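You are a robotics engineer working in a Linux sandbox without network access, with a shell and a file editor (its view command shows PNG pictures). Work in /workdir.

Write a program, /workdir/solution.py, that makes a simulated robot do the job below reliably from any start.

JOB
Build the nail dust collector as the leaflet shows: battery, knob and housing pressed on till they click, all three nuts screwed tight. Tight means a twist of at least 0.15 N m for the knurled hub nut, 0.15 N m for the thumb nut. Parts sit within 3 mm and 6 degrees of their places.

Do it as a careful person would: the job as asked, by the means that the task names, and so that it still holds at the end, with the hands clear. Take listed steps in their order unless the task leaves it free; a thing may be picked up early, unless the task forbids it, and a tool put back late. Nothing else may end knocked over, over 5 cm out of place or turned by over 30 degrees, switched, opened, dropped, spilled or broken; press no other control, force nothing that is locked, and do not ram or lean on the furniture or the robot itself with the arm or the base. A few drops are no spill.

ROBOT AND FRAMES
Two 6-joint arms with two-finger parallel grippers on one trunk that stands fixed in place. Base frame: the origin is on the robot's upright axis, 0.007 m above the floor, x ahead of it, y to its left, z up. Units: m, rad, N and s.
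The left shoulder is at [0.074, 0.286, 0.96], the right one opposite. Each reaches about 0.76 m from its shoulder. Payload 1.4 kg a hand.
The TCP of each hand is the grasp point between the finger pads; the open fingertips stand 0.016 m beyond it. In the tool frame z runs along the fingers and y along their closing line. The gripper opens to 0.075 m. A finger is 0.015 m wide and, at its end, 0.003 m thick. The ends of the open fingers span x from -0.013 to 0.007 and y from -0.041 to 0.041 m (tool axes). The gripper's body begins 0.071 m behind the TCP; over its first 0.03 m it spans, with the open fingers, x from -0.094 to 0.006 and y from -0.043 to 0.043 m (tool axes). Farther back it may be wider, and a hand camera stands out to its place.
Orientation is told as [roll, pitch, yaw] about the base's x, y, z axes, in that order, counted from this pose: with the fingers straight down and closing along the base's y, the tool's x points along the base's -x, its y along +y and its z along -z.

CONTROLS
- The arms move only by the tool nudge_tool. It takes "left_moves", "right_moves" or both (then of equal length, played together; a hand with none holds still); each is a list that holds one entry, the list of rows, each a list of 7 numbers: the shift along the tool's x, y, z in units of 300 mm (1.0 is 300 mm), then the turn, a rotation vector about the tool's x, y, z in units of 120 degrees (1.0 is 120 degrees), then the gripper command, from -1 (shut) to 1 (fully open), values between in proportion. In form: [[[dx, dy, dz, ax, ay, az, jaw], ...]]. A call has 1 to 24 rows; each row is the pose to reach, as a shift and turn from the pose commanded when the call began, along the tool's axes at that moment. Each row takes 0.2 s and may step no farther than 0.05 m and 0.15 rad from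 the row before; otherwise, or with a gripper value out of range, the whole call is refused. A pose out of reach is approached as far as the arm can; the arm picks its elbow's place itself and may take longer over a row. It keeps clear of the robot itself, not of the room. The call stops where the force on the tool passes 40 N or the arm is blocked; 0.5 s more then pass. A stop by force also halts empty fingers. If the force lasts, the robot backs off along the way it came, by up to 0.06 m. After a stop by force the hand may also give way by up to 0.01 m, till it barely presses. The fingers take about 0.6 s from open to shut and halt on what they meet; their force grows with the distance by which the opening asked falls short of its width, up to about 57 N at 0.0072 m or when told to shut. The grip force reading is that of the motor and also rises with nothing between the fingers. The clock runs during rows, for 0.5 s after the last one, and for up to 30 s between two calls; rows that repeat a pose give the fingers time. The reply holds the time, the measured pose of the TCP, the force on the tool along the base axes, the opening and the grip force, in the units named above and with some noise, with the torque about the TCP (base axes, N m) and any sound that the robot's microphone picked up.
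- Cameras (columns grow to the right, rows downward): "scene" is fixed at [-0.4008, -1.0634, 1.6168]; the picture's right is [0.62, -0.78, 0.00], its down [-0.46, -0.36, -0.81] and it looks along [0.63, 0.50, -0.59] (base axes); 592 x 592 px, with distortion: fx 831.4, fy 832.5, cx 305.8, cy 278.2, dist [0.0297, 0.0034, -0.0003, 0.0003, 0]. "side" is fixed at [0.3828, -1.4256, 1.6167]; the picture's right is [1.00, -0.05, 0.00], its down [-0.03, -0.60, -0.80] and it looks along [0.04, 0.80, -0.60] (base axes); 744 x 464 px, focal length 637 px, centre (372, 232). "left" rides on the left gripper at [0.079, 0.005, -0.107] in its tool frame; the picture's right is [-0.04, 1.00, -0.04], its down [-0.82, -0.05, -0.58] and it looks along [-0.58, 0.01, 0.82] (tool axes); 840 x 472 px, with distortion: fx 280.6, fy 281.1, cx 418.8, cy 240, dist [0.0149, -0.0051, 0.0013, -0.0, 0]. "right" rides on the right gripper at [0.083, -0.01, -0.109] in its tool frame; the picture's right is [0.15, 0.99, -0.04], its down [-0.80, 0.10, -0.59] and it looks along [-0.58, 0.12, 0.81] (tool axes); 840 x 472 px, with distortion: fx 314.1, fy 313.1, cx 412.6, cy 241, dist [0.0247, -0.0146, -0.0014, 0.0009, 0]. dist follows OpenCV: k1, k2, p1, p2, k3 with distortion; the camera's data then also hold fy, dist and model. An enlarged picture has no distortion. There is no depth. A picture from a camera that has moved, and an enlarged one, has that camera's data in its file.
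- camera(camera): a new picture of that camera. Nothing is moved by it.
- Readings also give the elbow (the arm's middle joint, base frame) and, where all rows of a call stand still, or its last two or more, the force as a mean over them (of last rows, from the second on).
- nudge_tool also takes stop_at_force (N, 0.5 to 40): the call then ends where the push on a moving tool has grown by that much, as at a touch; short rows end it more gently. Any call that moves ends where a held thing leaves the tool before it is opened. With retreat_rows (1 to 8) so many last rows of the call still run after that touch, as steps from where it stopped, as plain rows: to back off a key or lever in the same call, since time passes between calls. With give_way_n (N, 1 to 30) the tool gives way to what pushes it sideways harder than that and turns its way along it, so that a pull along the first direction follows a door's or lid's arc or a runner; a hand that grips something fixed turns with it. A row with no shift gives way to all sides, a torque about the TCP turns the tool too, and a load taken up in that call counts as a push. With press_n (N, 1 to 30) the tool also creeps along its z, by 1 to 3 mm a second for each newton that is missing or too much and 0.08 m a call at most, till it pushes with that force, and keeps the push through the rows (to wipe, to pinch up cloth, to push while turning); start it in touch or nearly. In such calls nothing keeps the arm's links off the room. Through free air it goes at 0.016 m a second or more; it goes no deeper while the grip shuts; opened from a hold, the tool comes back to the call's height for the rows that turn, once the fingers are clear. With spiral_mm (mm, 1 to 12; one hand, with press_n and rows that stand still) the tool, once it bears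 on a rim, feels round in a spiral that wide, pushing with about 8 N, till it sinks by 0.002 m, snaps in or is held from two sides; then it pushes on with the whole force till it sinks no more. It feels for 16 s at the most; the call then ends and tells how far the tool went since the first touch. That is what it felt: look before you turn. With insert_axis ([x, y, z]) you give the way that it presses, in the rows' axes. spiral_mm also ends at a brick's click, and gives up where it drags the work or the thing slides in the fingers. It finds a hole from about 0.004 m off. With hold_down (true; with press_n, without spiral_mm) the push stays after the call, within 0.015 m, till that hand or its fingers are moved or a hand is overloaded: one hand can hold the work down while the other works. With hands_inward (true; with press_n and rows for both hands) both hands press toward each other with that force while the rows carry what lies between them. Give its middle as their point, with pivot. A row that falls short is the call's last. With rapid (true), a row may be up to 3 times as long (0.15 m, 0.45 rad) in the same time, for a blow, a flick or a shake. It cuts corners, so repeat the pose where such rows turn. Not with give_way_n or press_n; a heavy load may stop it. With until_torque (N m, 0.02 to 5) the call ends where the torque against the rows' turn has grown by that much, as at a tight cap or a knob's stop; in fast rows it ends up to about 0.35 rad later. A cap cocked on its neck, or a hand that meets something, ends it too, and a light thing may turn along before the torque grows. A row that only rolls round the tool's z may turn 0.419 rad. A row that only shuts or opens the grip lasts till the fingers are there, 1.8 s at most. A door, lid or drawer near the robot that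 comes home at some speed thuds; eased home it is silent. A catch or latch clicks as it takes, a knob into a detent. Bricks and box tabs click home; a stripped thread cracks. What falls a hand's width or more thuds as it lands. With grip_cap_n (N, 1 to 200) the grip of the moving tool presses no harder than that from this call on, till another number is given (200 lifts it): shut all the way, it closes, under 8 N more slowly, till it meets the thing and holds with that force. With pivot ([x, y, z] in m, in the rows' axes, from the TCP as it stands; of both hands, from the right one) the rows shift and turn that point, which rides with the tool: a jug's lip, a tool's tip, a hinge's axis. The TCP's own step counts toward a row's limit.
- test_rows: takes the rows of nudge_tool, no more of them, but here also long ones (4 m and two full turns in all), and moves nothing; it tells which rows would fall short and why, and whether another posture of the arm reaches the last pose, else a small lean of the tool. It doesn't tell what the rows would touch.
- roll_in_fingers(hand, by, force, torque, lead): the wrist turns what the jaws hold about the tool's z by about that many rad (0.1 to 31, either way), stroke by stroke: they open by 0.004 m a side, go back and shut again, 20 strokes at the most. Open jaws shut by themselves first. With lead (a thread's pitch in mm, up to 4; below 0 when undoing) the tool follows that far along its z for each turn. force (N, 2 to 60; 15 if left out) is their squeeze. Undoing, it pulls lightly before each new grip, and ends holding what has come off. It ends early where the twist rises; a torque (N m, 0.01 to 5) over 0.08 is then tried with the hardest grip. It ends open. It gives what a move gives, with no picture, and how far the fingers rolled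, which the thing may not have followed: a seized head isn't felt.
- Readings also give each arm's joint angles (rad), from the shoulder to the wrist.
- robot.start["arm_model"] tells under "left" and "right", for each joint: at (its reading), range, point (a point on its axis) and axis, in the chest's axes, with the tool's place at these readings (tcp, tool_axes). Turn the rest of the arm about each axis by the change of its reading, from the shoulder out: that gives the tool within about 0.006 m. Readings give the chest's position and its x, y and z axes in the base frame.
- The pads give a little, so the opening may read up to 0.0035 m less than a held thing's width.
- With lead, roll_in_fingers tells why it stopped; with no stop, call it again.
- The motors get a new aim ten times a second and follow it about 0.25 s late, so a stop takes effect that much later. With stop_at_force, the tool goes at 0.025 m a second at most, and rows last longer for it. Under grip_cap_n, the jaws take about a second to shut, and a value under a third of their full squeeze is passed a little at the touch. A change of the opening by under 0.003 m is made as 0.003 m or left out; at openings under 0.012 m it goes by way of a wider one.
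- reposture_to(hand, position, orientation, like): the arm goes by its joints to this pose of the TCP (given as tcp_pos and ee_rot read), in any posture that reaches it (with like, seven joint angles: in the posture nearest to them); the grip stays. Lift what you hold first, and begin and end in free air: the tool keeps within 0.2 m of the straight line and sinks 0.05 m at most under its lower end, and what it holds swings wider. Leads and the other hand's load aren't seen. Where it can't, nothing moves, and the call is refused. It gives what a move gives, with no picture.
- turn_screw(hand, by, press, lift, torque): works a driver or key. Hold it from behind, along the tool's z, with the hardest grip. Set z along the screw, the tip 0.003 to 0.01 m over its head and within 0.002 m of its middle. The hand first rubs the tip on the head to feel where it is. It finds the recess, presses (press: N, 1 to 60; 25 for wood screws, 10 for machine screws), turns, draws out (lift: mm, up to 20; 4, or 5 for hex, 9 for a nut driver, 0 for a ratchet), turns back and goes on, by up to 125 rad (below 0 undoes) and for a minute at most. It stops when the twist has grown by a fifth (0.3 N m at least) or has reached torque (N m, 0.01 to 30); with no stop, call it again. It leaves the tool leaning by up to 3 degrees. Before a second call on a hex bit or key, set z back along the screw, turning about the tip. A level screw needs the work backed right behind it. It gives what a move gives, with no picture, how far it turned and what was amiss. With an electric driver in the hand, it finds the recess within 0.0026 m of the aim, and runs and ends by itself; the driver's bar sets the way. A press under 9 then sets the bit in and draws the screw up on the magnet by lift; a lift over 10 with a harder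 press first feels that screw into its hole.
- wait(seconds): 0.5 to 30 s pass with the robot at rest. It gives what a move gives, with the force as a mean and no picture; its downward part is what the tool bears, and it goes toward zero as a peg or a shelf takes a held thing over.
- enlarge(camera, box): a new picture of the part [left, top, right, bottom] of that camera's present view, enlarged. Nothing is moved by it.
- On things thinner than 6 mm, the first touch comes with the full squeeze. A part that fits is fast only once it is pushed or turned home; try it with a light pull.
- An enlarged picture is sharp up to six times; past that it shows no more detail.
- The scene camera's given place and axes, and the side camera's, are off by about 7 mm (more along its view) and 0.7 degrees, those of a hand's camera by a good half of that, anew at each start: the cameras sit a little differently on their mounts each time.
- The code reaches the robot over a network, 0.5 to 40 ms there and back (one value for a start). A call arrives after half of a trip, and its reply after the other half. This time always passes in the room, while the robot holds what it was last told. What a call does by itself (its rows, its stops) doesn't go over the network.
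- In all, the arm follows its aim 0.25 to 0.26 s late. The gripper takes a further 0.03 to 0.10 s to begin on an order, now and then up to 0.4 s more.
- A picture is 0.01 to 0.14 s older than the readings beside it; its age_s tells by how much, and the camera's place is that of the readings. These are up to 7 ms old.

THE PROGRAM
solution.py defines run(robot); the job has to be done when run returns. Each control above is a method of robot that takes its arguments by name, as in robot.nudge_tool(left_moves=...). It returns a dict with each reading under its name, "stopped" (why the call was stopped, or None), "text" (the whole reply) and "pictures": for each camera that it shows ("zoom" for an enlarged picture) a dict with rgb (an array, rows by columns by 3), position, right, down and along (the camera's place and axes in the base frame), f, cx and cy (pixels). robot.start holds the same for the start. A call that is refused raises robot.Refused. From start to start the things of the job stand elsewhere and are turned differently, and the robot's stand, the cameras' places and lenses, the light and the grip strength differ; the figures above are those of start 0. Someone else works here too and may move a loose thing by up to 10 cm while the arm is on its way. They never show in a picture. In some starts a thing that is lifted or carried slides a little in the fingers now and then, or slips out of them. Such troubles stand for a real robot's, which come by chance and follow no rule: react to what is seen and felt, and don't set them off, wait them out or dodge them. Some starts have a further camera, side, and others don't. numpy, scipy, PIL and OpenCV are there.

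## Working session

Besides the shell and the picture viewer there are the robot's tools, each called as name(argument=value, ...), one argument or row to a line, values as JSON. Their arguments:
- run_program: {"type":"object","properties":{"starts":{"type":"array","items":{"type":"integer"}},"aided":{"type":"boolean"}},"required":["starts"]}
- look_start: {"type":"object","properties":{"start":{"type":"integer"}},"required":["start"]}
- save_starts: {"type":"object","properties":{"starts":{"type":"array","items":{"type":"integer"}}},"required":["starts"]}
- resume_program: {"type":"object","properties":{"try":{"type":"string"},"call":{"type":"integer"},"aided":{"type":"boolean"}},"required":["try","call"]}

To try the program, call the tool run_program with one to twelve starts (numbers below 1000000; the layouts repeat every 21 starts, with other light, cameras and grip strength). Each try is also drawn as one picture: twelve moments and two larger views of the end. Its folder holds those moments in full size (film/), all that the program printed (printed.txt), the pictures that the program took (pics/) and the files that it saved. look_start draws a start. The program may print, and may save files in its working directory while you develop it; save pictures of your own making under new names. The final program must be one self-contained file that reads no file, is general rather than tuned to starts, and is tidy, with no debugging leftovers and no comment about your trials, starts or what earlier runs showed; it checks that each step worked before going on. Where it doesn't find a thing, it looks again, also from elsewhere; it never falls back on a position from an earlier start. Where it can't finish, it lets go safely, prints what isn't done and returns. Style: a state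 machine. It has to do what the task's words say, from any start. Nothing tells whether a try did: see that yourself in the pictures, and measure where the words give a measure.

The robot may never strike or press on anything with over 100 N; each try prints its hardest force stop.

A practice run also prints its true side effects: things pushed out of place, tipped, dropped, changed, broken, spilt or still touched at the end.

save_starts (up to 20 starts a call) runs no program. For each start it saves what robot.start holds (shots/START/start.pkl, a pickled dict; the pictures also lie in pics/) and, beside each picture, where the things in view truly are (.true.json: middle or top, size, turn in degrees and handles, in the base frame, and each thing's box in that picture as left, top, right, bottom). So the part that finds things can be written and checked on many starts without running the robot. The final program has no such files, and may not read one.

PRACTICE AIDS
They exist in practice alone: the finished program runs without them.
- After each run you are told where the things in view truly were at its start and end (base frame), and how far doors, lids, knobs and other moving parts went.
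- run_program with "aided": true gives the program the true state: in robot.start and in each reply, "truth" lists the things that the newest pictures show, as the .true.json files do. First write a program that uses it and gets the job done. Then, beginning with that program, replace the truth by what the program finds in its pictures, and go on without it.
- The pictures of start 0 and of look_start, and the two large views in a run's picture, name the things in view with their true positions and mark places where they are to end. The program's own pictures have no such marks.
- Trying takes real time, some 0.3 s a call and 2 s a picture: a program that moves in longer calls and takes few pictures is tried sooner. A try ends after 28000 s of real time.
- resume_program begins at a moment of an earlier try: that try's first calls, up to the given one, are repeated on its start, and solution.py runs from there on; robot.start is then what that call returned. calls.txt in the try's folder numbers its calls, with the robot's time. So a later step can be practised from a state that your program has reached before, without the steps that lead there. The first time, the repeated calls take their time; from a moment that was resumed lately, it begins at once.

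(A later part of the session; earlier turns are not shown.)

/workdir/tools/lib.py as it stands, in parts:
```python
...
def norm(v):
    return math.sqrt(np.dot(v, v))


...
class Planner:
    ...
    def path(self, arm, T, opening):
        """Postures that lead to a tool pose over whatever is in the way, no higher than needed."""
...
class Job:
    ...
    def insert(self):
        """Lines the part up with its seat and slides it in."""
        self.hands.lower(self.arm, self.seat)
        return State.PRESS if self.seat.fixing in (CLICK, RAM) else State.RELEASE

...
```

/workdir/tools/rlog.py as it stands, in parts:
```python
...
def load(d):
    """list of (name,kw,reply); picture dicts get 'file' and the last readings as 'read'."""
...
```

```bash
cd /workdir && ls runs/046_start420 && cat > /tmp/ends046.txt <<'EOF'
420 c .565 -.288 .754 -107 | .485 -.288 .754 -98 | .521 -.305 .75 | .532 -.228 .75 | .445 -.294 .75 | .456 -.217 .75 | .489 -.261 .778 -9 | .489 -.261 .781 | .488 -.261 .818 82 | .489 -.261 .825 82 | .5 -.357 .773 81 | .441 -.348 .774 | .489 -.261 .796 | .489 -.261 .788 82 | .556 -.271 .826 | .421 -.252 .826
421 c 0 0 0 0 | .499 -.178 .769 -92 | .463 -.112 .765 | .539 -.114 .765 | .537 -.191 .765 | .46 -.189 .765 | .5 -.151 .793 -2 | .5 -.151 .796 | .5 -.152 .833 89 | .5 -.152 .839 88 | .522 -.244 .788 -92 | .463 -.242 .789 | .5 -.151 .81 | .5 -.151 .803 -91 | .568 -.153 .841 | .432 -.15 .841
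422 c 0 0 0 0 | .5 -.21 .764 -100 | .473 -.139 .76 | .548 -.153 .76 | .535 -.228 .76 | .46 -.214 .76 | .504 -.184 .787 170 | .504 -.184 .791 | .504 -.184 .827 80 | .505 -.184 .834 80 | .512 -.278 .781 -100 | .455 -.267 .783 | .504 -.184 .805 | .504 -.183 .798 -100 | .438 -.171 .835 | .571 -.195 .835
423 c 0 0 0 0 | .481 -.097 .761 -117 | .476 -.022 .757 | .51 -.124 .757 | .442 -.09 .757 | .544 -.056 .757 | .493 -.073 .784 -28 | .494 -.073 .787 | .494 -.073 .824 -117 | .493 -.073 .83 -117 | .474 -.165 .778 -117 | .422 -.139 .78 | .493 -.073 .802 | .493 -.073 .794 -117 | .553 -.104 .832 | .433 -.042 .832
424 c 0 0 0 0 | .468 -.172 .754 -83 | .424 -.114 .75 | .432 -.188 .75 | .506 -.179 .75 | .498 -.105 .75 | .465 -.147 .777 -84 | .466 -.147 .78 | .465 -.147 .816 97 | .465 -.148 .822 -83 | .499 -.232 .771 -84 | .442 -.239 .773 | .465 -.147 .794 | .465 -.147 .787 -83 | .4 -.154 .823 | .53 -.139 .823
425 c 0 0 0 0 | .496 -.066 .767 -99 | .543 -.007 .763 | .532 -.083 .763 | .456 -.072 .763 | .467 .004 .763 | .5 -.039 .791 -99 | .5 -.039 .794 | .5 -.039 .831 -98 | .499 -.038 .837 82 | .511 -.134 .786 -99 | .452 -.125 .787 | .5 -.039 .809 | .5 -.039 .801 82 | .433 -.03 .839 | .567 -.048 .839
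426 c 0 0 0 0 | .533 -.124 .77 -99 | .568 -.141 .766 | .579 -.067 .766 | .505 -.056 .766 | .494 -.129 .766 | .537 -.098 .793 -9 | .536 -.098 .796 | .537 -.098 .832 -99 | .536 -.099 .838 81 | .547 -.19 .787 81 | .49 -.181 .789 | .537 -.098 .81 | .537 -.098 .803 81 | .602 -.108 .84 | .471 -.088 .84
427 c 0 0 0 0 | .497 -.177 .757 -93 | .537 -.116 .753 | .459 -.187 .753 | .533 -.191 .753 | .463 -.113 .753 | .498 -.152 .78 -3 | .498 -.152 .783 | .498 -.151 .819 87 | .498 -.152 .825 87 | .518 -.242 .774 88 | .461 -.239 .776 | .498 -.152 .797 | .498 -.152 .79 -93 | .564 -.155 .826 | .433 -.148 .826
428 c 0 0 0 0 | .458 -.296 .767 -100 | .497 -.316 .762 | .431 -.221 .762 | .511 -.235 .762 | .416 -.302 .762 | .463 -.268 .792 -101 | .464 -.268 .795 | .464 -.268 .834 -101 | .464 -.269 .841 -101 | .472 -.369 .785 80 | .41 -.358 .787 | .463 -.268 .811 | .463 -.268 .803 79 | .393 -.255 .843 | .534 -.282 .843
429 c 0 0 0 0 | .543 -.08 .76 -84 | .581 -.086 .756 | .507 -.094 .756 | .499 -.021 .756 | .573 -.012 .756 | .54 -.053 .783 -84 | .54 -.053 .786 | .541 -.054 .821 96 | .54 -.054 .828 -83 | .574 -.14 .777 97 | .517 -.146 .779 | .54 -.053 .8 | .54 -.054 .793 96 | .606 -.047 .829 | .475 -.061 .829
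430 c 0 0 0 0 | .458 -.124 .769 -80 | .485 -.053 .765 | .422 -.141 .765 | .498 -.128 .765 | .41 -.067 .765 | .454 -.097 .792 99 | .454 -.098 .795 | .454 -.098 .832 99 | .454 -.097 .838 99 | .493 -.183 .787 99 | .435 -.193 .788 | .454 -.097 .81 | .454 -.097 .802 99 | .387 -.108 .84 | .52 -.086 .84
431 c 0 0 0 0 | .47 -.092 .758 -85 | .432 -.108 .754 | .504 -.022 .754 | .425 -.029 .754 | .511 -.101 .754 | .468 -.065 .782 4 | .468 -.065 .786 | .468 -.065 .824 96 | .469 -.064 .831 -84 | .502 -.157 .776 -85 | .441 -.163 .778 | .468 -.065 .801 | .468 -.065 .793 -84 | .398 -.072 .832 | .538 -.058 .832
EOF
cat > tools/ends.py <<'EOF'
import sys, numpy as np
for line in open(sys.argv[1]):
    head, *rest = line.split('|')
    r = [np.array(list(map(float, p.split()))) for p in rest]
    c, d, (mo, im, fi, gr, ba, kn, hu, ho), th = r[0], r[1:5], r[5:13], r[13:]
    a = np.radians(c[3]); R = np.array([[np.cos(a), np.sin(a), 0], [-np.sin(a), np.cos(a), 0], [0, 0, 1]])
    s = np.linalg.norm(th[0][:3] - th[1][:3]) / 0.1415
    loc = lambda p: R @ (p[:3] - c[:3]) * 1000 / s
    want = dict(mo=(-28, 0, 24.7), im=(-28, 0, 27.8), fi=(-28, 0, 66.6), gr=(-28, 0, 73.4), hu=(-28, 0, 43), ho=(-28, 0, 35.5), ba=(68, 26, 18.5), kn=(68, -36, 20.4))
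    out = []
    for k, p in dict(mo=mo, im=im, fi=fi, gr=gr, hu=hu, ho=ho, ba=ba, kn=kn).items():
        e = loc(p) - want[k]
        turn = '' if len(p) < 4 else '/%d' % ((p[3] - c[3] + 45) % 90 - 45)
        out.append('%s %.1f,%+.1f%s' % (k, np.hypot(*e[:2]), e[2], turn))
    print(head.split()[0], 's=%.3f' % s, ' '.join(out), 'th', [round(loc(t)[2] - 75, 1) for t in th], 'da', [round(loc(t)[2], 1) for t in d])
EOF
python tools/ends.py /tmp/ends046.txt | sed 's/np.float64//g'
```

```text
calls.txt
film
film.png
pics
printed.txt
solution.py
420 s=0.963 mo 0.4,+0.2/-1 im 0.4,+0.2 fi 0.8,-0.2/0 gr 0.4,+0.3/0 hu 0.4,+0.6 ho 0.4,-0.2/0 ba 1.0,+1.2/-1 kn 0.6,+0.4 th [(-0.3), (-0.3)] da [(-4.2), (-4.2), (-4.2), (-4.2)]
421 s=0.961 mo 0.1,+0.3/0 im 0.1,+0.3 fi 0.9,-0.0/1 gr 0.9,-0.6/0 hu 0.1,-0.4 ho 0.1,-0.1/1 ba 0.4,+1.3/0 kn 0.9,+0.4 th [(-0.1), (-0.1)] da [(-4.2), (-4.2), (-4.2), (-4.2)]
422 s=0.955 mo 0.8,-0.6/0 im 0.8,+0.5 fi 0.8,-0.6/0 gr 0.5,-0.1/0 hu 0.8,-0.1 ho 1.0,+0.1/0 ba 1.3,-0.7/0 kn 1.0,-0.5 th [(-0.7), (-0.7)] da [(-4.2), (-4.2), (-4.2), (-4.2)]
423 s=0.955 mo 0.2,-0.6/-1 im 0.9,-0.6 fi 0.9,-0.6/0 gr 0.2,-1.1/0 hu 0.2,-0.0 ho 0.2,-0.9/0 ba 1.2,-0.7/0 kn 1.2,-0.5 th [(-0.6), (-0.6)] da [(-4.2), (-4.2), (-4.2), (-4.2)]
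424 s=0.925 mo 0.8,+0.2/-1 im 1.5,+0.3 fi 0.8,+0.4/0 gr 1.8,+0.1/0 hu 0.8,+0.3 ho 0.8,+0.2/0 ba 0.8,-0.1/-1 kn 0.9,+0.1 th [(-0.4), (-0.4)] da [(-4.3), (-4.3), (-4.3), (-4.3)]
425 s=0.956 mo 0.6,+0.4/0 im 0.6,+0.5 fi 0.6,+0.4/1 gr 2.1,-0.1/1 hu 0.6,+1.0 ho 0.6,+0.1/1 ba 0.7,+1.4/0 kn 0.3,+0.5 th [(0.4), (0.4)] da [(-4.2), (-4.2), (-4.2), (-4.2)]
426 s=0.937 mo 0.2,-0.1/0 im 1.2,-0.0 fi 0.2,-0.4/0 gr 1.5,-0.8/0 hu 0.2,-0.3 ho 0.2,-0.3/0 ba 0.8,-0.3/0 kn 0.7,-0.1 th [(-0.3), (-0.3)] da [(-4.3), (-4.3), (-4.3), (-4.3)]
427 s=0.927 mo 1.1,+0.1/0 im 1.1,+0.2 fi 0.4,+0.3/0 gr 1.1,-0.1/0 hu 1.1,+0.1 ho 1.1,+0.1/0 ba 0.9,-0.2/1 kn 1.1,+0.1 th [(-0.6), (-0.6)] da [(-4.3), (-4.3), (-4.3), (-4.3)]
428 s=1.015 mo 0.1,-0.1/-1 im 1.1,-0.2 fi 1.1,-0.6/-1 gr 1.4,-0.5/-1 hu 0.1,+0.4 ho 0.1,-0.0/-1 ba 0.5,-0.8/0 kn 0.4,-0.7 th [(-0.1), (-0.1)] da [(-4.9), (-4.9), (-4.9), (-4.9)]
429 s=0.931 mo 1.2,+0.0/0 im 1.2,+0.1 fi 0.8,-1.1/0 gr 0.3,-0.4/1 hu 1.2,-0.0 ho 0.3,-0.1/0 ba 0.6,-0.2/1 kn 0.9,+0.0 th [(-0.9), (-0.9)] da [(-4.3), (-4.3), (-4.3), (-4.3)]
430 s=0.953 mo 1.0,-0.6/-1 im 0.7,-0.5 fi 0.7,-0.5/-1 gr 1.0,-1.0/-1 hu 1.0,+0.0 ho 1.0,-0.9/-1 ba 0.9,+0.4/-1 kn 0.9,-0.5 th [(-0.5), (-0.5)] da [(-4.2), (-4.2), (-4.2), (-4.2)]
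431 s=0.994 mo 0.9,-0.6/-1 im 0.9,+0.4 fi 0.9,-0.2/1 gr 1.5,+0.0/1 hu 0.9,+0.2 ho 0.9,-0.3/1 ba 0.4,-0.4/0 kn 0.9,-0.3 th [(-0.6), (-0.6)] da [(-4.0), (-4.0), (-4.0), (-4.0)]
```

View /workdir/runs/046_start429/film.png

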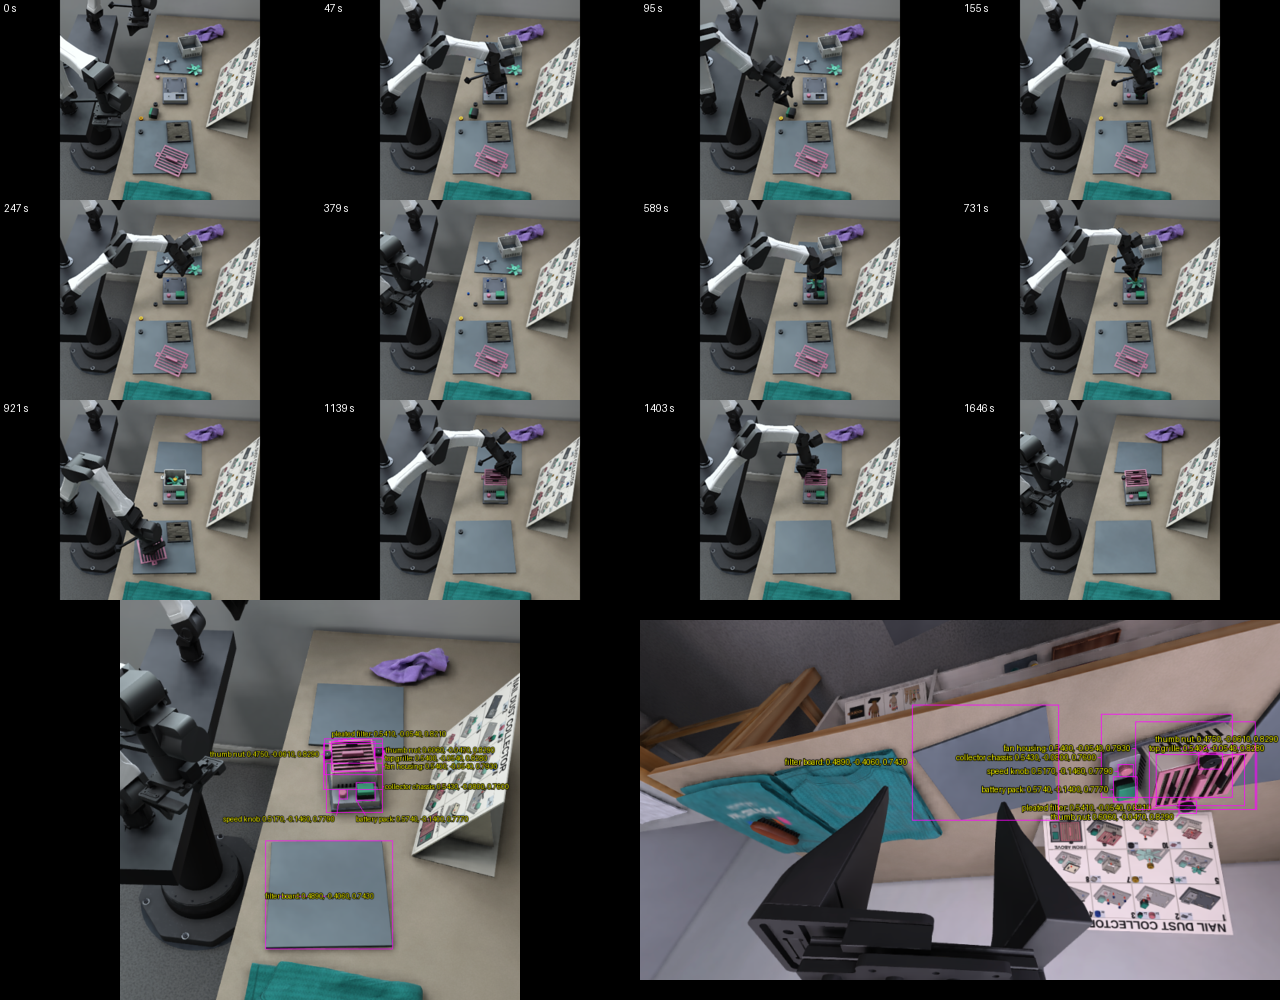

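```bash
cd /workdir && head -5 runs/046_start420/calls.txt; for s in 420 421 422 425; do grep -ci click runs/046_start$s/calls.txt; done; grep -n "def press" -A40 src/70_hands.py; grep -n "clicked" src/*.py
```

```text
1 2.0 s nudge_tool
2 4.3 s nudge_tool
3 4.4 s enlarge
4 4.5 s enlarge
5 4.6 s enlarge
0
0
0
0
235:    def press(self, arm, seat):
236-        """Pushes till a click is heard. A part that may have shot past its catch is eased back through it."""
237-        for _ in range(18):
238-            if arm.clicked or arm.force[2] > self.FIRM:
239-                break
240-            self.sink(arm, seat, 2.5 * MM, np.repeat([0.0, 0.6 * (seat.fixing == CLICK)], 3))
241-        arm.relax()
242-        for _ in range(16):
243-            if arm.clicked:
244-                return
245-            arm.rise(0.7 * MM)
246-        raise Setback(f"no click was heard under the {arm.load.name}")
247-
248-    def let_go(self, arm, bearer):
249-        thing = arm.load
250-        if arm.force[2] > 4:
251-            arm.relax()
252-        arm.jaws(arm.width + RELEASE_GAP + 1 * MM)
253-        thing.attach(bearer)
254-        arm.load = None
255-        thing.loosen(spread((2, 2, 4), 3))
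256-        arm.rise(self.depth(thing, arm.T) + 0.012, 0.008)
257-        arm.move([arm.aim])
258-
259-    def tighten(self, arm, aims):
260-        """Bears down and turns on in small steps. Tells whether the twist came well over tight, or stayed over it."""
261-        grip, surplus = inv(aims[0]) @ raised(arm.aim, -3 * MM), 0.0
262-        for (A, B), share in itertools.product(zip(aims, aims[1:]), (0.5, 1.0)):
263-            arm.move([nudged(A, share * gap(B, A)) @ grip] * 2)
264-            surplus = (surplus + arm.twist - self.TIGHT) * (arm.twist > self.TIGHT)
265-            if surplus > self.TIGHT:
266-                break
267-        arm.rise(2.5 * MM)
268-        return surplus > self.TIGHT
269-
270-    def turn(self, arm, seat, holds):
271-        """Gives a nut one stroke. Tells how far it went with ease, whether the twist rose, and whether it is tight."""
272-        nut, opening = seat.thing, arm.opening
273-
274-        def reached():
275-            return int(np.argmin([norm(gap(aim, arm.reading)[3:]) for aim in aims]))
src/45_motion.py:23:        self.q, self.force, self.opening, self.load, self.clicked = None, np.zeros(3), FULL_OPENING, None, False
src/45_motion.py:36:        self.clicked = (self.clicked or "snap" in heard or "click" in heard) and "pop" not in heard
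src/70_hands.py:238:            if arm.clicked or arm.force[2] > self.FIRM:
src/70_hands.py:243:            if arm.clicked:
src/80_job.py:216:                unpressed = seat.fixing == RAM or seat.fixing == CLICK and not self.arm.clicked
src/80_job.py:225:        self.arm.clicked = False
src/80_job.py:287:        """Ticks a step off if the part was seen in its place. A housing that has clicked needs no further push."""
src/80_job.py:292:        seat.take(thing, home=self.arm.clicked if thing.kind is HOUSING else seat.done)
src/80_job.py:293:        if thing.kind is HOUSING and self.arm.clicked:
src/80_job.py:332:            if arm.grips and self.move.seat is seat and (arm.clicked or caught):
```

```bash
cd /workdir && cat exp/dev.py | head -120; cat tools/track.py | head -40
```

```text
import pickle, sys, traceback, os, time as _time
np.set_printoptions(precision=1, suppress=True, linewidth=220)
START = int(os.getcwd().split('start')[-1].split('_')[0]) if 'start' in os.getcwd() else 0
class Recorder:
    def __init__(s, robot):
        s._r = robot; s.start = robot.start; s.Refused = robot.Refused; s.truth = robot.start.get('truth')
        s._f = open('log.pkl', 'wb'); s._save('start', {}, robot.start); s.n = 0; s.real = 0; s.pics = 0; s.t = 0; s.last = robot.start
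        global REC, OUT, FITS; REC = s; OUT = open('my.txt', 'w'); FITS = open('fits.pkl', 'wb')
    def _save(s, name, kw, r):
        d = dict(r); d['pictures'] = {k: {a: b for a, b in v.items() if a != 'rgb'} for k, v in r['pictures'].items()}
        pickle.dump((name, kw, d), s._f); s._f.flush()
    def __getattr__(s, name):
        def f(**kw):
            if os.path.exists('/workdir/STOP') or _time.time() - T0 > LIMIT: say('TIMEOUT'); raise Quit
            t = _time.time(); s.n += 1
            r = getattr(s._r, name)(**kw); s.real += _time.time() - t; s._save(name, kw, r); s.pics += len(r['pictures'])
            if r.get('truth'): s.truth = r['truth']
            if 'time' in r:
                s.t = r['time']; s.last = r
                extra = {k: v for k, v in r.items() if k not in s.start and k != 'truth' and not any(x in k for x in ('mean force', 'joints allow', 'stops so', 'stopped'))}
                h = 'left' if 'left_moves' in kw else 'right'; rows = kw.get(h + '_moves', [[]])[0]
                say('     mv', h[0], len(rows), 'F', r[h + '_contact_force'], 'M', r[h + '_ft_torque'], 'w', round(r[h + '_gripper_width'] * 1e3, 1), r[h + '_grip_force'], 'z', r[h + '_tcp_pos'][2])
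                if r['stopped'] or extra: say('   CALL', name, '|', r['stopped'], extra)
            return r
        return f
class Quit(BaseException): pass
T0 = _time.time(); LIMIT = 9000
def say(*a):
    print(f'[{REC.n} p{REC.pics} {REC.t:.0f}s]', *a, file=OUT, flush=True)
TRUE = {'collector chassis': CHASSIS, 'fan housing': HOUSING, 'pleated filter': FILTER, 'top grille': GRILLE, 'fan motor': MOTOR, 'impeller': IMPELLER, 'battery pack': BATTERY, 'speed knob': KNOB, 'fan damper': DAMPER, 'knurled hub nut': HUB_NUT, 'thumb nut': THUMB_NUT}
def truth_of(thing):
    c = [t for t in (REC.truth or []) if TRUE.get(t['name']) is thing.kind]
    return min(c, key=lambda t: norm(np.array(t['centre']) - thing.middle)) if c else None
def err(thing):
    t = truth_of(thing)
    return f"err {(thing.middle - t['centre']) * 1e3} tilt {lean(thing.T) / DEG:.0f}/{t['tilt']}" if t else f'tilt {lean(thing.T) / DEG:.0f}'
def wrapm(cls, name):
    def deco(g):
        f = getattr(cls, name); setattr(cls, name, lambda self, *a, **k: g(f, self, *a, **k))
    return deco
ALL = []
@wrapm(Fit, '__init__')
def _(f, self, *a, **k): f(self, *a, **k); ALL.append(self)
_match = World.match
def _m(*a): World.last = _match(*a); return World.last
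World.match = staticmethod(_m)
@wrapm(World, 'accept')
def _(f, self, camera, frame, fit): World.last = fit; f(self, camera, frame, fit)
@wrapm(World, 'sight')
def _(f, self, camera, view, thing, *a):
    World.last = None; ref = camera.parent or camera; before = thing.seen_from(ref); ok = f(self, camera, view, thing, *a); F = World.last
    if F:
        say('    sight', camera.name[0], thing.name, 'ok' if ok else 'NO', '%.2f sh %.2f su %.0f' % (F.score, F.share, F.surprise), gap(thing.seen_from(ref), before) * 1e3, err(thing))
        pickle.dump((REC.pics, thing.name, thing.scale, F.T, F.score, ok), FITS); FITS.flush()
    return ok
@wrapm(World, 'sight_load')
def _(f, self, arm, view, slip):
    ALL.clear(); ok = f(self, arm, view, slip); t = arm.load
    if not ALL: return ok
    t.still = ALL[0]; say('    held', t.name, 'ok' if ok else 'NO', '%.2f/%.2f' % (t.still.score, t.score), err(t))
    pickle.dump((REC.pics, t.name, t.scale, t.seen_from(arm.camera), t.still.score, ok), FITS); return ok
@wrapm(Scout, 'examine')
def _(f, self, camera, thing, place, *a, **k):
    ALL.clear(); ok = f(self, camera, thing, place, *a, **k); F = World.last if ok else max(ALL, key=lambda x: x.score * min(1, x.share / .7), default=None)
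    say('    exam', camera.name, thing.name, 'ok' if ok else 'NO', F and '%.2f sh %.2f' % (F.score, F.share), place * 1e3, err(thing) if ok else '')
    if F: pickle.dump((REC.pics, thing.name, thing.scale, F.T, F.score, ok), FITS); FITS.flush()
    return ok
@wrapm(Hands, 'watch')
def _(f, self, arm, thing, landmarks=(), **k):
    f(self, arm, thing, landmarks, **k)
    if landmarks and JOB.seat:
        d = inv(JOB.seat.nearest(thing.T)) @ thing.T; say('   fit', gap(thing.T, JOB.seat.nearest(thing.T)) * 1e3, 'lag', gap(arm.aim, arm.reading)[:3] * 1e3, 'F', arm.force)
def _state(name):
    @wrapm(Job, name)
    def _(f, self):
        m = self.move; s = self.seat
        say('STATE', name, s and s.kind.name, *([m.thing.name, m.arm.side, 'cost %.1f' % m.cost, 'seat' if m.seat else m.goal[:2, 3] * 1e3, 'r %.2f' % distance_from(m.arm, m.thing.middle), 'tilt %.0f' % (math.acos(-m.hand[2, 2].clip(-1, 1)) / DEG), 'w %.0f' % (m.width * 1e3)] if name in ('approach', 'carry') else []),
            *(['scale %.3f cpu %.0f real %.0f' % (self.world.belief.scale, _time.process_time(), _time.time() - T0)] if name in ('choose', 'finish') else []))
        try: return f(self)
        except Setback as e: say('SETBACK', name, e); raise
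        except Exception: say('SETBACK BUG', traceback.format_exc()); raise
for _s in State:
    if _s.name != 'END': _state(_s.name.lower())
def run(robot):
    global JOB
    JOB = Job(Recorder(robot))
    JOB.MOST_SETBACKS = 5
    try: JOB.run()
    except Quit: print('quit')
    say('END', sum(s.done for s in JOB.seats), len(JOB.seats))
SKIP, UPTO = 0, 15
@wrapm(Job, 'survey')
def _(f, self):
    r = f(self)
    for s in self.seats[:SKIP]: s.done = True
    return r
@wrapm(Job, 'choose')
def _(f, self):
    if UPTO < 15 and all(s.done for s in self.seats[:UPTO]): raise Quit
    return f(self)
"""track.py RUN_START name [mm]: when a thing truly moved"""
import sys; sys.path.insert(0,'/workdir/tools')
import rlog,numpy as np
r,s=sys.argv[1].split('_'); L=rlog.load(f'{r}_start{s}'); last=None; th=float(sys.argv[3]) if len(sys.argv)>3 else 4
for i,(n,kw,rep) in enumerate(L):
    for t in rep.get('truth') or []:
        if sys.argv[2] in t['name']:
            c=np.array(t['centre'])*1e3
            if last is None or np.linalg.norm(c-last)>th: print(i,c,t.get('yaw'),t.get('tilt')); last=c
```

```bash
cd /workdir && ls -d runs/*/ | awk -F_ '{print $1}' | uniq -c | tail -15; cat > /tmp/bat.py <<'EOF'
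import sys,glob,os; sys.path.insert(0,'/workdir/tools')
import rlog,numpy as np
for d in sorted(glob.glob('/workdir/runs/04[0-5]_*')):
    if not os.path.exists(d+'/log.pkl'): continue
    L=rlog.load(os.path.basename(d)); ev=[]; hs=[]; size=None
    for i,(n,kw,rep) in enumerate(L):
        T={t['name']:t for t in rep.get('truth') or []}
        s=[v for k,v in rep.items() if 'sound' in k or 'heard' in k]
        if s and s[0]: ev.append((i,str(s[0])[:22]))
        if 'battery pack' in T and 'collector chassis' in T:
            hs.append((i,(T['battery pack']['centre'][2]-T['collector chassis']['centre'][2])*1e3)); size=T['collector chassis']['size'],T['battery pack']['size']
    print(os.path.basename(d),size,'end %.1f'%hs[-1][1], 'rel %.1f'%(hs[-1][1]/(max(size[0])/0.19)), [e for e in ev if 'cl' in e[1] or 'sn' in e[1] or 'pop' in e[1]])
EOF
python /tmp/bat.py | cut -c1-230
```

```text
      1 runs/032
      1 runs/033
     12 runs/034
      6 runs/035
     12 runs/036
      1 runs/037
     12 runs/038
     12 runs/039
      3 runs/040
      1 runs/041
     12 runs/042
     12 runs/043
     12 runs/044
      8 runs/045
     12 runs/046
040_start335 ([0.201, 0.141, 0.044], [0.034, 0.046, 0.044]) end 18.0 rel 17.0 [(82, 'snap'), (145, 'snap'), (705, 'snap')]
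040_start339 ([0.189, 0.132, 0.042], [0.032, 0.044, 0.042]) end 17.0 rel 17.1 [(80, 'snap'), (166, 'snap'), (679, 'snap')]
040_start357 ([0.193, 0.135, 0.042], [0.033, 0.044, 0.042]) end 18.0 rel 17.7 [(159, 'snap'), (198, 'snap'), (766, 'snap')]
042_start346 ([0.19, 0.133, 0.042], [0.032, 0.044, 0.042]) end 17.0 rel 17.0 [(173, 'snap'), (236, 'snap'), (911, 'snap')]
042_start347 ([0.198, 0.138, 0.044], [0.034, 0.045, 0.044]) end 18.0 rel 17.3 [(167, 'snap'), (232, 'snap')]
042_start348 ([0.198, 0.138, 0.043], [0.034, 0.045, 0.043]) end 18.0 rel 17.3 [(74, 'snap'), (140, 'snap'), (713, 'snap')]
042_start349 ([0.205, 0.144, 0.045], [0.035, 0.047, 0.045]) end 18.0 rel 16.7 [(69, 'snap'), (155, 'snap'), (637, 'snap')]
042_start350 ([0.203, 0.142, 0.045], [0.035, 0.047, 0.045]) end 18.0 rel 16.8 [(73, 'snap'), (141, 'snap'), (856, 'snap')]
042_start351 ([0.194, 0.136, 0.043], [0.033, 0.045, 0.043]) end 18.0 rel 17.6 [(84, 'snap'), (151, 'snap'), (606, 'snap')]
042_start352 ([0.197, 0.138, 0.043], [0.034, 0.045, 0.043]) end 17.0 rel 16.4 [(91, 'snap'), (175, 'snap'), (712, 'snap')]
042_start353 ([0.19, 0.133, 0.042], [0.032, 0.044, 0.042]) end 17.0 rel 17.0 [(230, 'snap'), (315, 'snap'), (889, 'snap')]
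042_start354 ([0.192, 0.134, 0.042], [0.033, 0.044, 0.042]) end 18.0 rel 17.8 [(119, 'snap'), (203, 'snap'), (699, 'snap')]
042_start355 ([0.188, 0.132, 0.041], [0.032, 0.043, 0.041]) end 17.0 rel 17.2 [(83, 'snap'), (199, 'snap'), (789, 'snap')]
042_start356 ([0.201, 0.141, 0.044], [0.034, 0.046, 0.044]) end 18.0 rel 17.0 [(96, 'snap'), (177, 'snap'), (771, 'snap')]
042_start358 ([0.191, 0.134, 0.042], [0.032, 0.044, 0.042]) end 19.0 rel 18.9 [(146, 'snap'), (206, 'snap'), (703, 'snap')]
043_start347 ([0.198, 0.138, 0.044], [0.034, 0.045, 0.044]) end 18.0 rel 17.3 [(116, 'snap'), (181, 'snap'), (628, 'snap')]
043_start359 ([0.19, 0.133, 0.042], [0.032, 0.044, 0.042]) end 17.0 rel 17.0 [(78, 'snap'), (138, 'snap'), (563, 'snap')]
043_start360 ([0.189, 0.132, 0.042], [0.032, 0.044, 0.042]) end 17.0 rel 17.1 [(79, 'snap'), (163, 'snap'), (666, 'snap')]
043_start361 ([0.185, 0.13, 0.041], [0.031, 0.043, 0.041]) end 18.0 rel 18.5 [(77, 'snap'), (137, 'snap'), (561, 'snap')]
043_start362 ([0.191, 0.134, 0.042], [0.033, 0.044, 0.042]) end 18.0 rel 17.9 [(72, 'snap'), (156, 'snap'), (617, 'snap')]
043_start363 ([0.186, 0.13, 0.041], [0.032, 0.043, 0.041]) end 17.0 rel 17.4 [(72, 'snap'), (135, 'snap'), (695, 'snap')]
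043_start364 ([0.185, 0.13, 0.041], [0.032, 0.043, 0.041]) end 18.0 rel 18.5 [(140, 'snap'), (181, 'snap'), (762, 'snap')]
043_start365 ([0.203, 0.142, 0.045], [0.035, 0.047, 0.045]) end 18.0 rel 16.8 [(87, 'snap'), (148, 'snap'), (650, 'snap')]
043_start366 ([0.186, 0.13, 0.041], [0.032, 0.043, 0.041]) end 17.0 rel 17.4 [(76, 'snap'), (142, 'snap'), (663, 'snap')]
043_start367 ([0.19, 0.133, 0.042], [0.032, 0.044, 0.042]) end 17.0 rel 17.0 [(181, 'snap'), (245, 'snap'), (818, 'snap')]
043_start368 ([0.198, 0.138, 0.044], [0.034, 0.045, 0.044]) end 0.0 rel 0.0 [(114, 'snap'), (182, 'snap')]
043_start369 ([0.198, 0.138, 0.043], [0.034, 0.045, 0.043]) end 18.0 rel 17.3 [(71, 'snap'), (136, 'snap'), (615, 'snap')]
044_start347 ([0.198, 0.138, 0.044], [0.034, 0.045, 0.044]) end 19.0 rel 18.2 [(129, 'snap'), (456, 'snap'), (982, 'snap')]
044_start365 ([0.203, 0.142, 0.045], [0.035, 0.047, 0.045]) end 18.0 rel 16.8 [(71, 'snap'), (134, 'snap'), (614, 'snap')]
044_start368 ([0.198, 0.138, 0.044], [0.034, 0.045, 0.044]) end 19.0 rel 18.2 [(136, 'snap'), (197, 'snap'), (681, 'snap')]
044_start370 ([0.205, 0.144, 0.045], [0.035, 0.047, 0.045]) end 20.0 rel 18.5 [(76, 'snap'), (150, 'snap'), (794, 'snap')]
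044_start371 ([0.203, 0.142, 0.045], [0.035, 0.047, 0.045]) end 18.0 rel 16.8 [(79, 'snap'), (205, 'snap'), (848, 'snap')]
044_start372 ([0.194, 0.136, 0.043], [0.033, 0.045, 0.043]) end 18.0 rel 17.6 [(124, 'snap'), (192, 'snap'), (683, 'snap')]
044_start373 ([0.197, 0.138, 0.043], [0.034, 0.045, 0.043]) end 17.0 rel 16.4 [(110, 'snap'), (176, 'snap'), (654, 'snap')]
044_start374 ([0.19, 0.133, 0.042], [0.032, 0.044, 0.042]) end 17.0 rel 17.0 [(81, 'snap'), (145, 'snap'), (704, 'snap')]
044_start375 ([0.192, 0.134, 0.042], [0.033, 0.044, 0.042]) end 18.0 rel 17.8 [(130, 'snap'), (217, 'snap'), (689, 'snap')]
044_start376 ([0.188, 0.132, 0.041], [0.032, 0.043, 0.041]) end 17.0 rel 17.2 [(78, 'snap'), (159, 'snap'), (650, 'snap')]
044_start377 ([0.201, 0.141, 0.044], [0.034, 0.046, 0.044]) end 18.0 rel 17.0 [(72, 'snap'), (148, 'snap'), (733, 'snap')]
044_start378 ([0.193, 0.135, 0.042], [0.033, 0.044, 0.042]) end 18.0 rel 17.7 [(135, 'snap'), (196, 'snap'), (743, 'snap')]
045_start379 ([0.191, 0.134, 0.042], [0.032, 0.044, 0.042]) end 18.0 rel 17.9 [(186, 'snap'), (252, 'snap'), (1226, 'snap')]
045_start388 ([0.19, 0.133, 0.042], [0.032, 0.044, 0.042]) end 17.0 rel 17.0 [(162, 'snap'), (225, 'snap')]
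045_start389 ([0.198, 0.138, 0.044], [0.034, 0.045, 0.044]) end 18.0 rel 17.3 [(122, 'snap'), (189, 'snap'), (851, 'snap')]
045_start392 ([0.203, 0.142, 0.045], [0.035, 0.047, 0.045]) end 18.0 rel 16.8 [(120, 'snap'), (163, 'snap'), (788, 'snap')]
045_start397 ([0.188, 0.132, 0.041], [0.032, 0.043, 0.041]) end 17.0 rel 17.2 [(172, 'snap'), (259, 'snap'), (958, 'snap')]
045_start398 ([0.201, 0.141, 0.044], [0.034, 0.046, 0.044]) end 18.0 rel 17.0 [(102, 'snap'), (180, 'snap')]
045_start399 ([0.193, 0.135, 0.042], [0.033, 0.044, 0.042]) end 18.0 rel 17.7 [(152, 'snap'), (215, 'snap'), (746, 'snap')]
045_start410 ([0.198, 0.138, 0.044], [0.034, 0.045, 0.044]) end 18.0 rel 17.3 [(117, 'snap'), (181, 'snap'), (606, 'snap')]
```

```bash
cd /workdir && cat > /tmp/bat2.py <<'EOF'
import sys,glob,os; sys.path.insert(0,'/workdir/tools')
import rlog,numpy as np
for d,k in (('042_start358',206),('044_start370',150),('044_start371',205),('044_start373',176),('043_start361',137)):
    L=rlog.load(d); print(d)
    for i in range(k-5,k+12):
        n,kw,rep=L[i]
        T={t['name']:t for t in rep.get('truth') or []}
        s=[v for kk,v in rep.items() if 'sound' in kk or 'heard' in kk]
        h='right' if 'right_moves' in kw else 'left'
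        print('  ',i,n,s, (T['battery pack']['centre'][2],T['collector chassis']['centre'][2], T['battery pack'].get('tilt')) if 'battery pack' in T and 'collector chassis' in T else '', rep.get(h+'_contact_force',''), rep.get(h+'_tcp_pos',[0,0,''])[2], rep.get(h+'_gripper_width',''))
print([l for l in L[k][2]['text'].split('\n') if 'snap' in l])
EOF
python /tmp/bat2.py | cut -c1-150; sed -n 165,234p src/70_hands.py
```

```text
042_start358
   201 enlarge [] (0.791, 0.769, 0)   
   202 nudge_tool [] (0.791, 0.769, 0) [0.7, 0.0, 12.2] 0.8058 0.0318
   203 enlarge [] (0.791, 0.769, 0)   
   204 nudge_tool [] (0.789, 0.769, 0) [-4.5, 0.6, 12.3] 0.8042 0.0318
   205 enlarge [] (0.789, 0.769, 0)   
   206 nudge_tool ['snap'] (0.788, 0.769, 0) [-2.7, -0.8, 13.3] 0.8027 0.0318
   207 enlarge [] (0.788, 0.769, 0)   
   208 nudge_tool [] (0.788, 0.769, 0) [-1.0, -0.3, 3.7] 0.8044 0.0318
   209 nudge_tool [] (0.788, 0.769, 0) [-2.4, -0.6, 0.7] 0.8032 0.042
   210 nudge_tool [] (0.788, 0.769, 0) [-0.3, 0.3, -0.1] 0.834 0.042
   211 nudge_tool [] (0.788, 0.769, 0) [-1.0, -0.3, 0.3] 0.8339 0.042
   212 enlarge [] (0.788, 0.769, 0)   
   213 nudge_tool [] (0.788, 0.769, 0) [0.1, -0.1, 0.8] 0.8451 0.0288
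   214 enlarge [] (0.788, 0.769, 0)   
   215 nudge_tool [] (0.788, 0.769, 0) [-0.4, 0.8, 1.5] 0.8071 0.0288
   216 enlarge [] (0.788, 0.769, 0)   
   217 nudge_tool [] (0.788, 0.769, 0) [-0.2, 0.1, 0.3] 0.782 0.0288
044_start370
   145 enlarge [] (0.778, 0.755, 2)   
   146 nudge_tool [] (0.777, 0.755, 3) [1.0, -0.8, 21.5] 0.7955 0.0346
   147 enlarge [] (0.777, 0.755, 3)   
   148 nudge_tool [] (0.775, 0.755, 2) [-2.3, -0.9, 19.6] 0.794 0.0346
   149 enlarge [] (0.775, 0.755, 2)   
   150 nudge_tool ['snap'] (0.775, 0.755, 2) [1.9, -0.9, 23.0] 0.7929 0.0346
   151 enlarge [] (0.775, 0.755, 2)   
   152 nudge_tool [] (0.775, 0.755, 2) [2.8, 0.7, 5.5] 0.7954 0.0346
   153 nudge_tool [] (0.775, 0.755, 2) [-0.6, 0.5, 1.7] 0.7957 0.0346
   154 nudge_tool [] (0.775, 0.755, 2) [0.5, -0.6, 0.0] 0.7957 0.0445
   155 nudge_tool [] (0.775, 0.755, 2) [1.0, 0.0, -0.7] 0.8255 0.0445
   156 nudge_tool [] (0.775, 0.755, 2) [0.4, -0.6, -1.1] 0.8265 0.0445
   157 enlarge [] (0.775, 0.755, 2)   
   158 nudge_tool [] (0.775, 0.755, 2) [-0.9, -0.7, 0.9] 0.8254 0.0304
   159 enlarge [] (0.775, 0.755, 2)   
   160 nudge_tool [] (0.775, 0.755, 2) [-0.3, 0.7, 0.9] 0.7807 0.0304
   161 enlarge [] (0.775, 0.755, 2)   
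044_start371
   200 enlarge [] (0.792, 0.769, 0)   
   201 nudge_tool [] (0.791, 0.769, 0) [0.2, -0.1, 12.9] 0.808 0.034
   202 enlarge [] (0.791, 0.769, 0)   
   203 nudge_tool [] (0.791, 0.769, 0) [-4.1, -1.1, 13.1] 0.8071 0.034
   204 enlarge [] (0.791, 0.769, 0)   
   205 nudge_tool ['snap'] (0.788, 0.769, 0) [-6.3, -2.0, 12.5] 0.8041 0.034
   206 enlarge [] (0.788, 0.769, 0)   
   207 nudge_tool [] (0.788, 0.769, 0) [3.4, 0.6, 1.1] 0.8065 0.034
   208 nudge_tool [] (0.788, 0.769, 0) [0.3, 0.4, -0.2] 0.8063 0.044
   209 nudge_tool [] (0.788, 0.769, 0) [0.4, -0.1, 0.0] 0.8366 0.044
   210 nudge_tool [] (0.788, 0.769, 0) [0.5, 0.1, -0.8] 0.8365 0.044
   211 enlarge [] (0.788, 0.769, 0)   
   212 nudge_tool [] (0.788, 0.769, 0) [-2.8, -1.0, 0.2] 0.8427 0.03
   213 enlarge [] (0.788, 0.769, 0)   
   214 nudge_tool [] (0.788, 0.769, 0) [-0.5, -0.2, 0.4] 0.8037 0.03
   215 enlarge [] (0.788, 0.769, 0)   
   216 nudge_tool [] (0.788, 0.769, 0) [-2.6, -2.0, -1.3] 0.8005 0.03
044_start373
   171 enlarge [] (0.783, 0.76, 1)   
   172 nudge_tool [] (0.782, 0.76, 1) [-0.3, -0.2, 13.9] 0.7972 0.0331
   173 enlarge [] (0.782, 0.76, 1)   
   174 nudge_tool [] (0.779, 0.76, 1) [-1.0, 0.3, 13.1] 0.7946 0.0331
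   175 enlarge [] (0.779, 0.76, 0)   
   176 nudge_tool ['snap'] (0.778, 0.76, 0) [-1.6, 0.1, 16.7] 0.7928 0.0331
   177 enlarge [] (0.778, 0.76, 0)   
   178 nudge_tool [] (0.778, 0.76, 0) [-0.6, 0.4, 3.5] 0.7945 0.0331
   179 nudge_tool [] (0.778, 0.76, 0) [0.5, -1.1, 1.1] 0.7946 0.0432
   180 nudge_tool [] (0.778, 0.76, 0) [0.6, 0.3, -1.1] 0.8251 0.0432
   181 nudge_tool [] (0.778, 0.76, 0) [2.9, -1.4, -0.7] 0.8256 0.0432
   182 enlarge [] (0.778, 0.76, 0)   
   183 nudge_tool [] (0.778, 0.76, 0) [-3.4, 0.0, 1.0] 0.8285 0.0302
   184 enlarge [] (0.778, 0.76, 0)   
   185 nudge_tool [] (0.778, 0.76, 0) [2.9, 0.1, -0.1] 0.7846 0.0302
   186 enlarge [] (0.778, 0.76, 0)   
   187 nudge_tool [] (0.778, 0.76, 0) [-3.5, -0.6, 0.7] 0.764 0.0302
043_start361
   132 enlarge [] (0.776, 0.754, 1)   
   133 nudge_tool [] (0.776, 0.754, 0) [1.4, 0.7, 12.6] 0.791 0.031
   134 enlarge [] (0.776, 0.754, 0)   
   135 nudge_tool [] (0.775, 0.754, 0) [1.4, -0.2, 14.6] 0.7899 0.031
   136 enlarge [] (0.775, 0.754, 0)   
   137 nudge_tool ['snap'] (0.772, 0.754, 0) [-0.7, 0.8, 12.3] 0.7871 0.031
   138 enlarge [] (0.772, 0.754, 0)   
   139 nudge_tool [] (0.772, 0.754, 0) [-0.7, -0.7, -1.2] 0.7886 0.031
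   140 nudge_tool [] (0.772, 0.754, 0) [0.7, -0.6, 0.1] 0.7887 0.041
   141 nudge_tool [] (0.772, 0.754, 0) [0.3, -1.2, -0.3] 0.8183 0.041
   142 nudge_tool [] (0.772, 0.754, 0) [0.3, -0.1, -0.3] 0.8182 0.041
   143 enlarge [] (0.772, 0.754, 0)   
   144 nudge_tool [] (0.772, 0.754, 0) [1.1, 1.0, 0.5] 0.8277 0.029
   145 enlarge [] (0.772, 0.754, 0)   
   146 nudge_tool [] (0.772, 0.754, 0) [2.0, 0.8, 0.7] 0.787 0.029
   147 enlarge [] (0.772, 0.754, 0)   
   148 nudge_tool [] (0.772, 0.754, 0) [-0.2, 0.1, 0.3] 0.7625 0.029
['heard: snap']
        start = raised(goal, -2.5 * MM) @ inv(arm.load.local)
        for share in (0, *np.linspace(0, 1, 8)):
            start = raised(start, 1.5 * MM * (arm.force[2] > self.TOUCH))
            arm.go(shifted(start, share * shift), pace=0.006)
        arm.go(shifted(arm.T, -8 * MM * unit(shift)))
        arm.rise(0.04)
        slack = 0.035 if thing.kind is GRILLE else 0.015
        thing.put(self.world.table, shifted(thing.T, shift - slack * unit(shift)), spread((10, 10, 1), 1))
        thing.raked = True
        self.watch(arm, arm.load)

    def align(self, arm, seat, edge, aside):
        """Brings the held thing over its seat, just clear of an edge at this height, or higher if it catches there."""
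        thing, above, beside, miss = arm.load, edge + 3 * MM, math.inf, np.zeros(6)
        for slack in np.linspace(0.9, 1.8, 8) * MM * (2 if seat.fixing == RAM else 1):
            if arm.force[2] > self.TOUCH:
                arm.relax(3 * MM)
                above += 2 * MM
            self.watch(arm, thing, seat.landmarks)
            if seat.has_caught(thing):
                return
            goal = shifted(seat.nearest(thing.T, above), aside)
            self.check_turn(thing, goal)
            last, miss = miss[:2], gap(goal, thing.T)
            if norm(miss[:2]) < slack and abs(miss[2]) < 2 * MM and norm(miss[3:]) * max(0.05, thing.shape.extent) < slack:
                return
            lift = 2 * MM if norm(miss[:2]) > max(2 * MM, 0.8 * beside) else 0.0
            above, beside = above + lift, norm(miss[:2])
            if beside + norm(miss[3:]) * thing.shape.extent > 8 * MM:
                lift += 8 * MM
            overshot = miss[:2] @ last < -0.4 * last @ last
            arm.go(raised(goal, lift) @ inv(thing.local), 0.5 if overshot else 1.0 if norm(miss[:3]) > 3 * MM else 0.7)
        raise Setback(f"the {thing.name} could not be lined up")

    def sink(self, arm, seat, step, steer, aside=0.0):
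        """Moves the held thing down into its seat by a step, and somewhat towards its middle."""
        thing, most = arm.load, spread(1.5, 1.5)
        goal = shifted(seat.nearest(thing.T, seat.misfit(thing)[1]), aside)
        hand = nudged(thing.T, np.clip(gap(goal, thing.T) * steer, -most, most)) @ inv(thing.local)
        arm.go(raised(hand, -step), pace=0.003)
        self.watch(arm, thing, seat.landmarks)

    def lower(self, arm, seat):
        """Slides the held thing into its seat as far as it goes easily. Where it catches, it is tried a little aside."""
        thing, touches, touching, aside, soft = arm.load, 0, False, 0.0, seat.kind is DAMPER
        partway = seat.fixing in (CLICK, THREAD)
        rim = seat.mouth - (5 if soft else 3.5 if partway else 2.3) * MM
        bottom = rim - 2 * MM if soft else 1 * MM
        enough = rim if soft or partway else seat.proud
        self.align(arm, seat, seat.mouth, aside)
        for _ in range(36):
            above, grip = seat.misfit(thing)[1], thing.seen_from(arm.camera)
            touches += touching
            if above < bottom or touches > len(self.PECKS) or touching and above < enough:
                break
            if touching:
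                enough += 0.15 * MM * (seat.fixing == THREAD)
                peck = self.PECKS[touches - 1] * (1.0 if soft else 0.6 if above > rim else 0.35)
                peck[0] += soft * 0.7 * np.clip(seat.mouth - 1.2 * MM - above, -2 * MM, 3 * MM)
                aside = rot_z(heading(thing.middle - arm.camera.T[:3, 3])) @ (*peck, 0)
                arm.rise(max(0.0, arm.reading[2, 3] - arm.aim[2, 3]) + 2 * MM)
                self.align(arm, seat, seat.mouth if above > rim else above, aside)
            else:
                careful = seat.fixing != RAM and (above > rim or seat.fixing or soft)
                self.sink(arm, seat, min(3 * MM if careful else 6 * MM, above - bottom + 1.2 * MM), 0.6, aside)
            slid = np.any(np.abs(gap(thing.seen_from(arm.camera), grip)) > spread(0.8, 3))
            touching = arm.force[2] > (0.4 if soft else 1) * self.TOUCH or slid and seat.fixing != THREAD
        if seat.misfit(thing)[1] > enough:
            raise Setback(f"the {thing.name} did not go into its seat")
```

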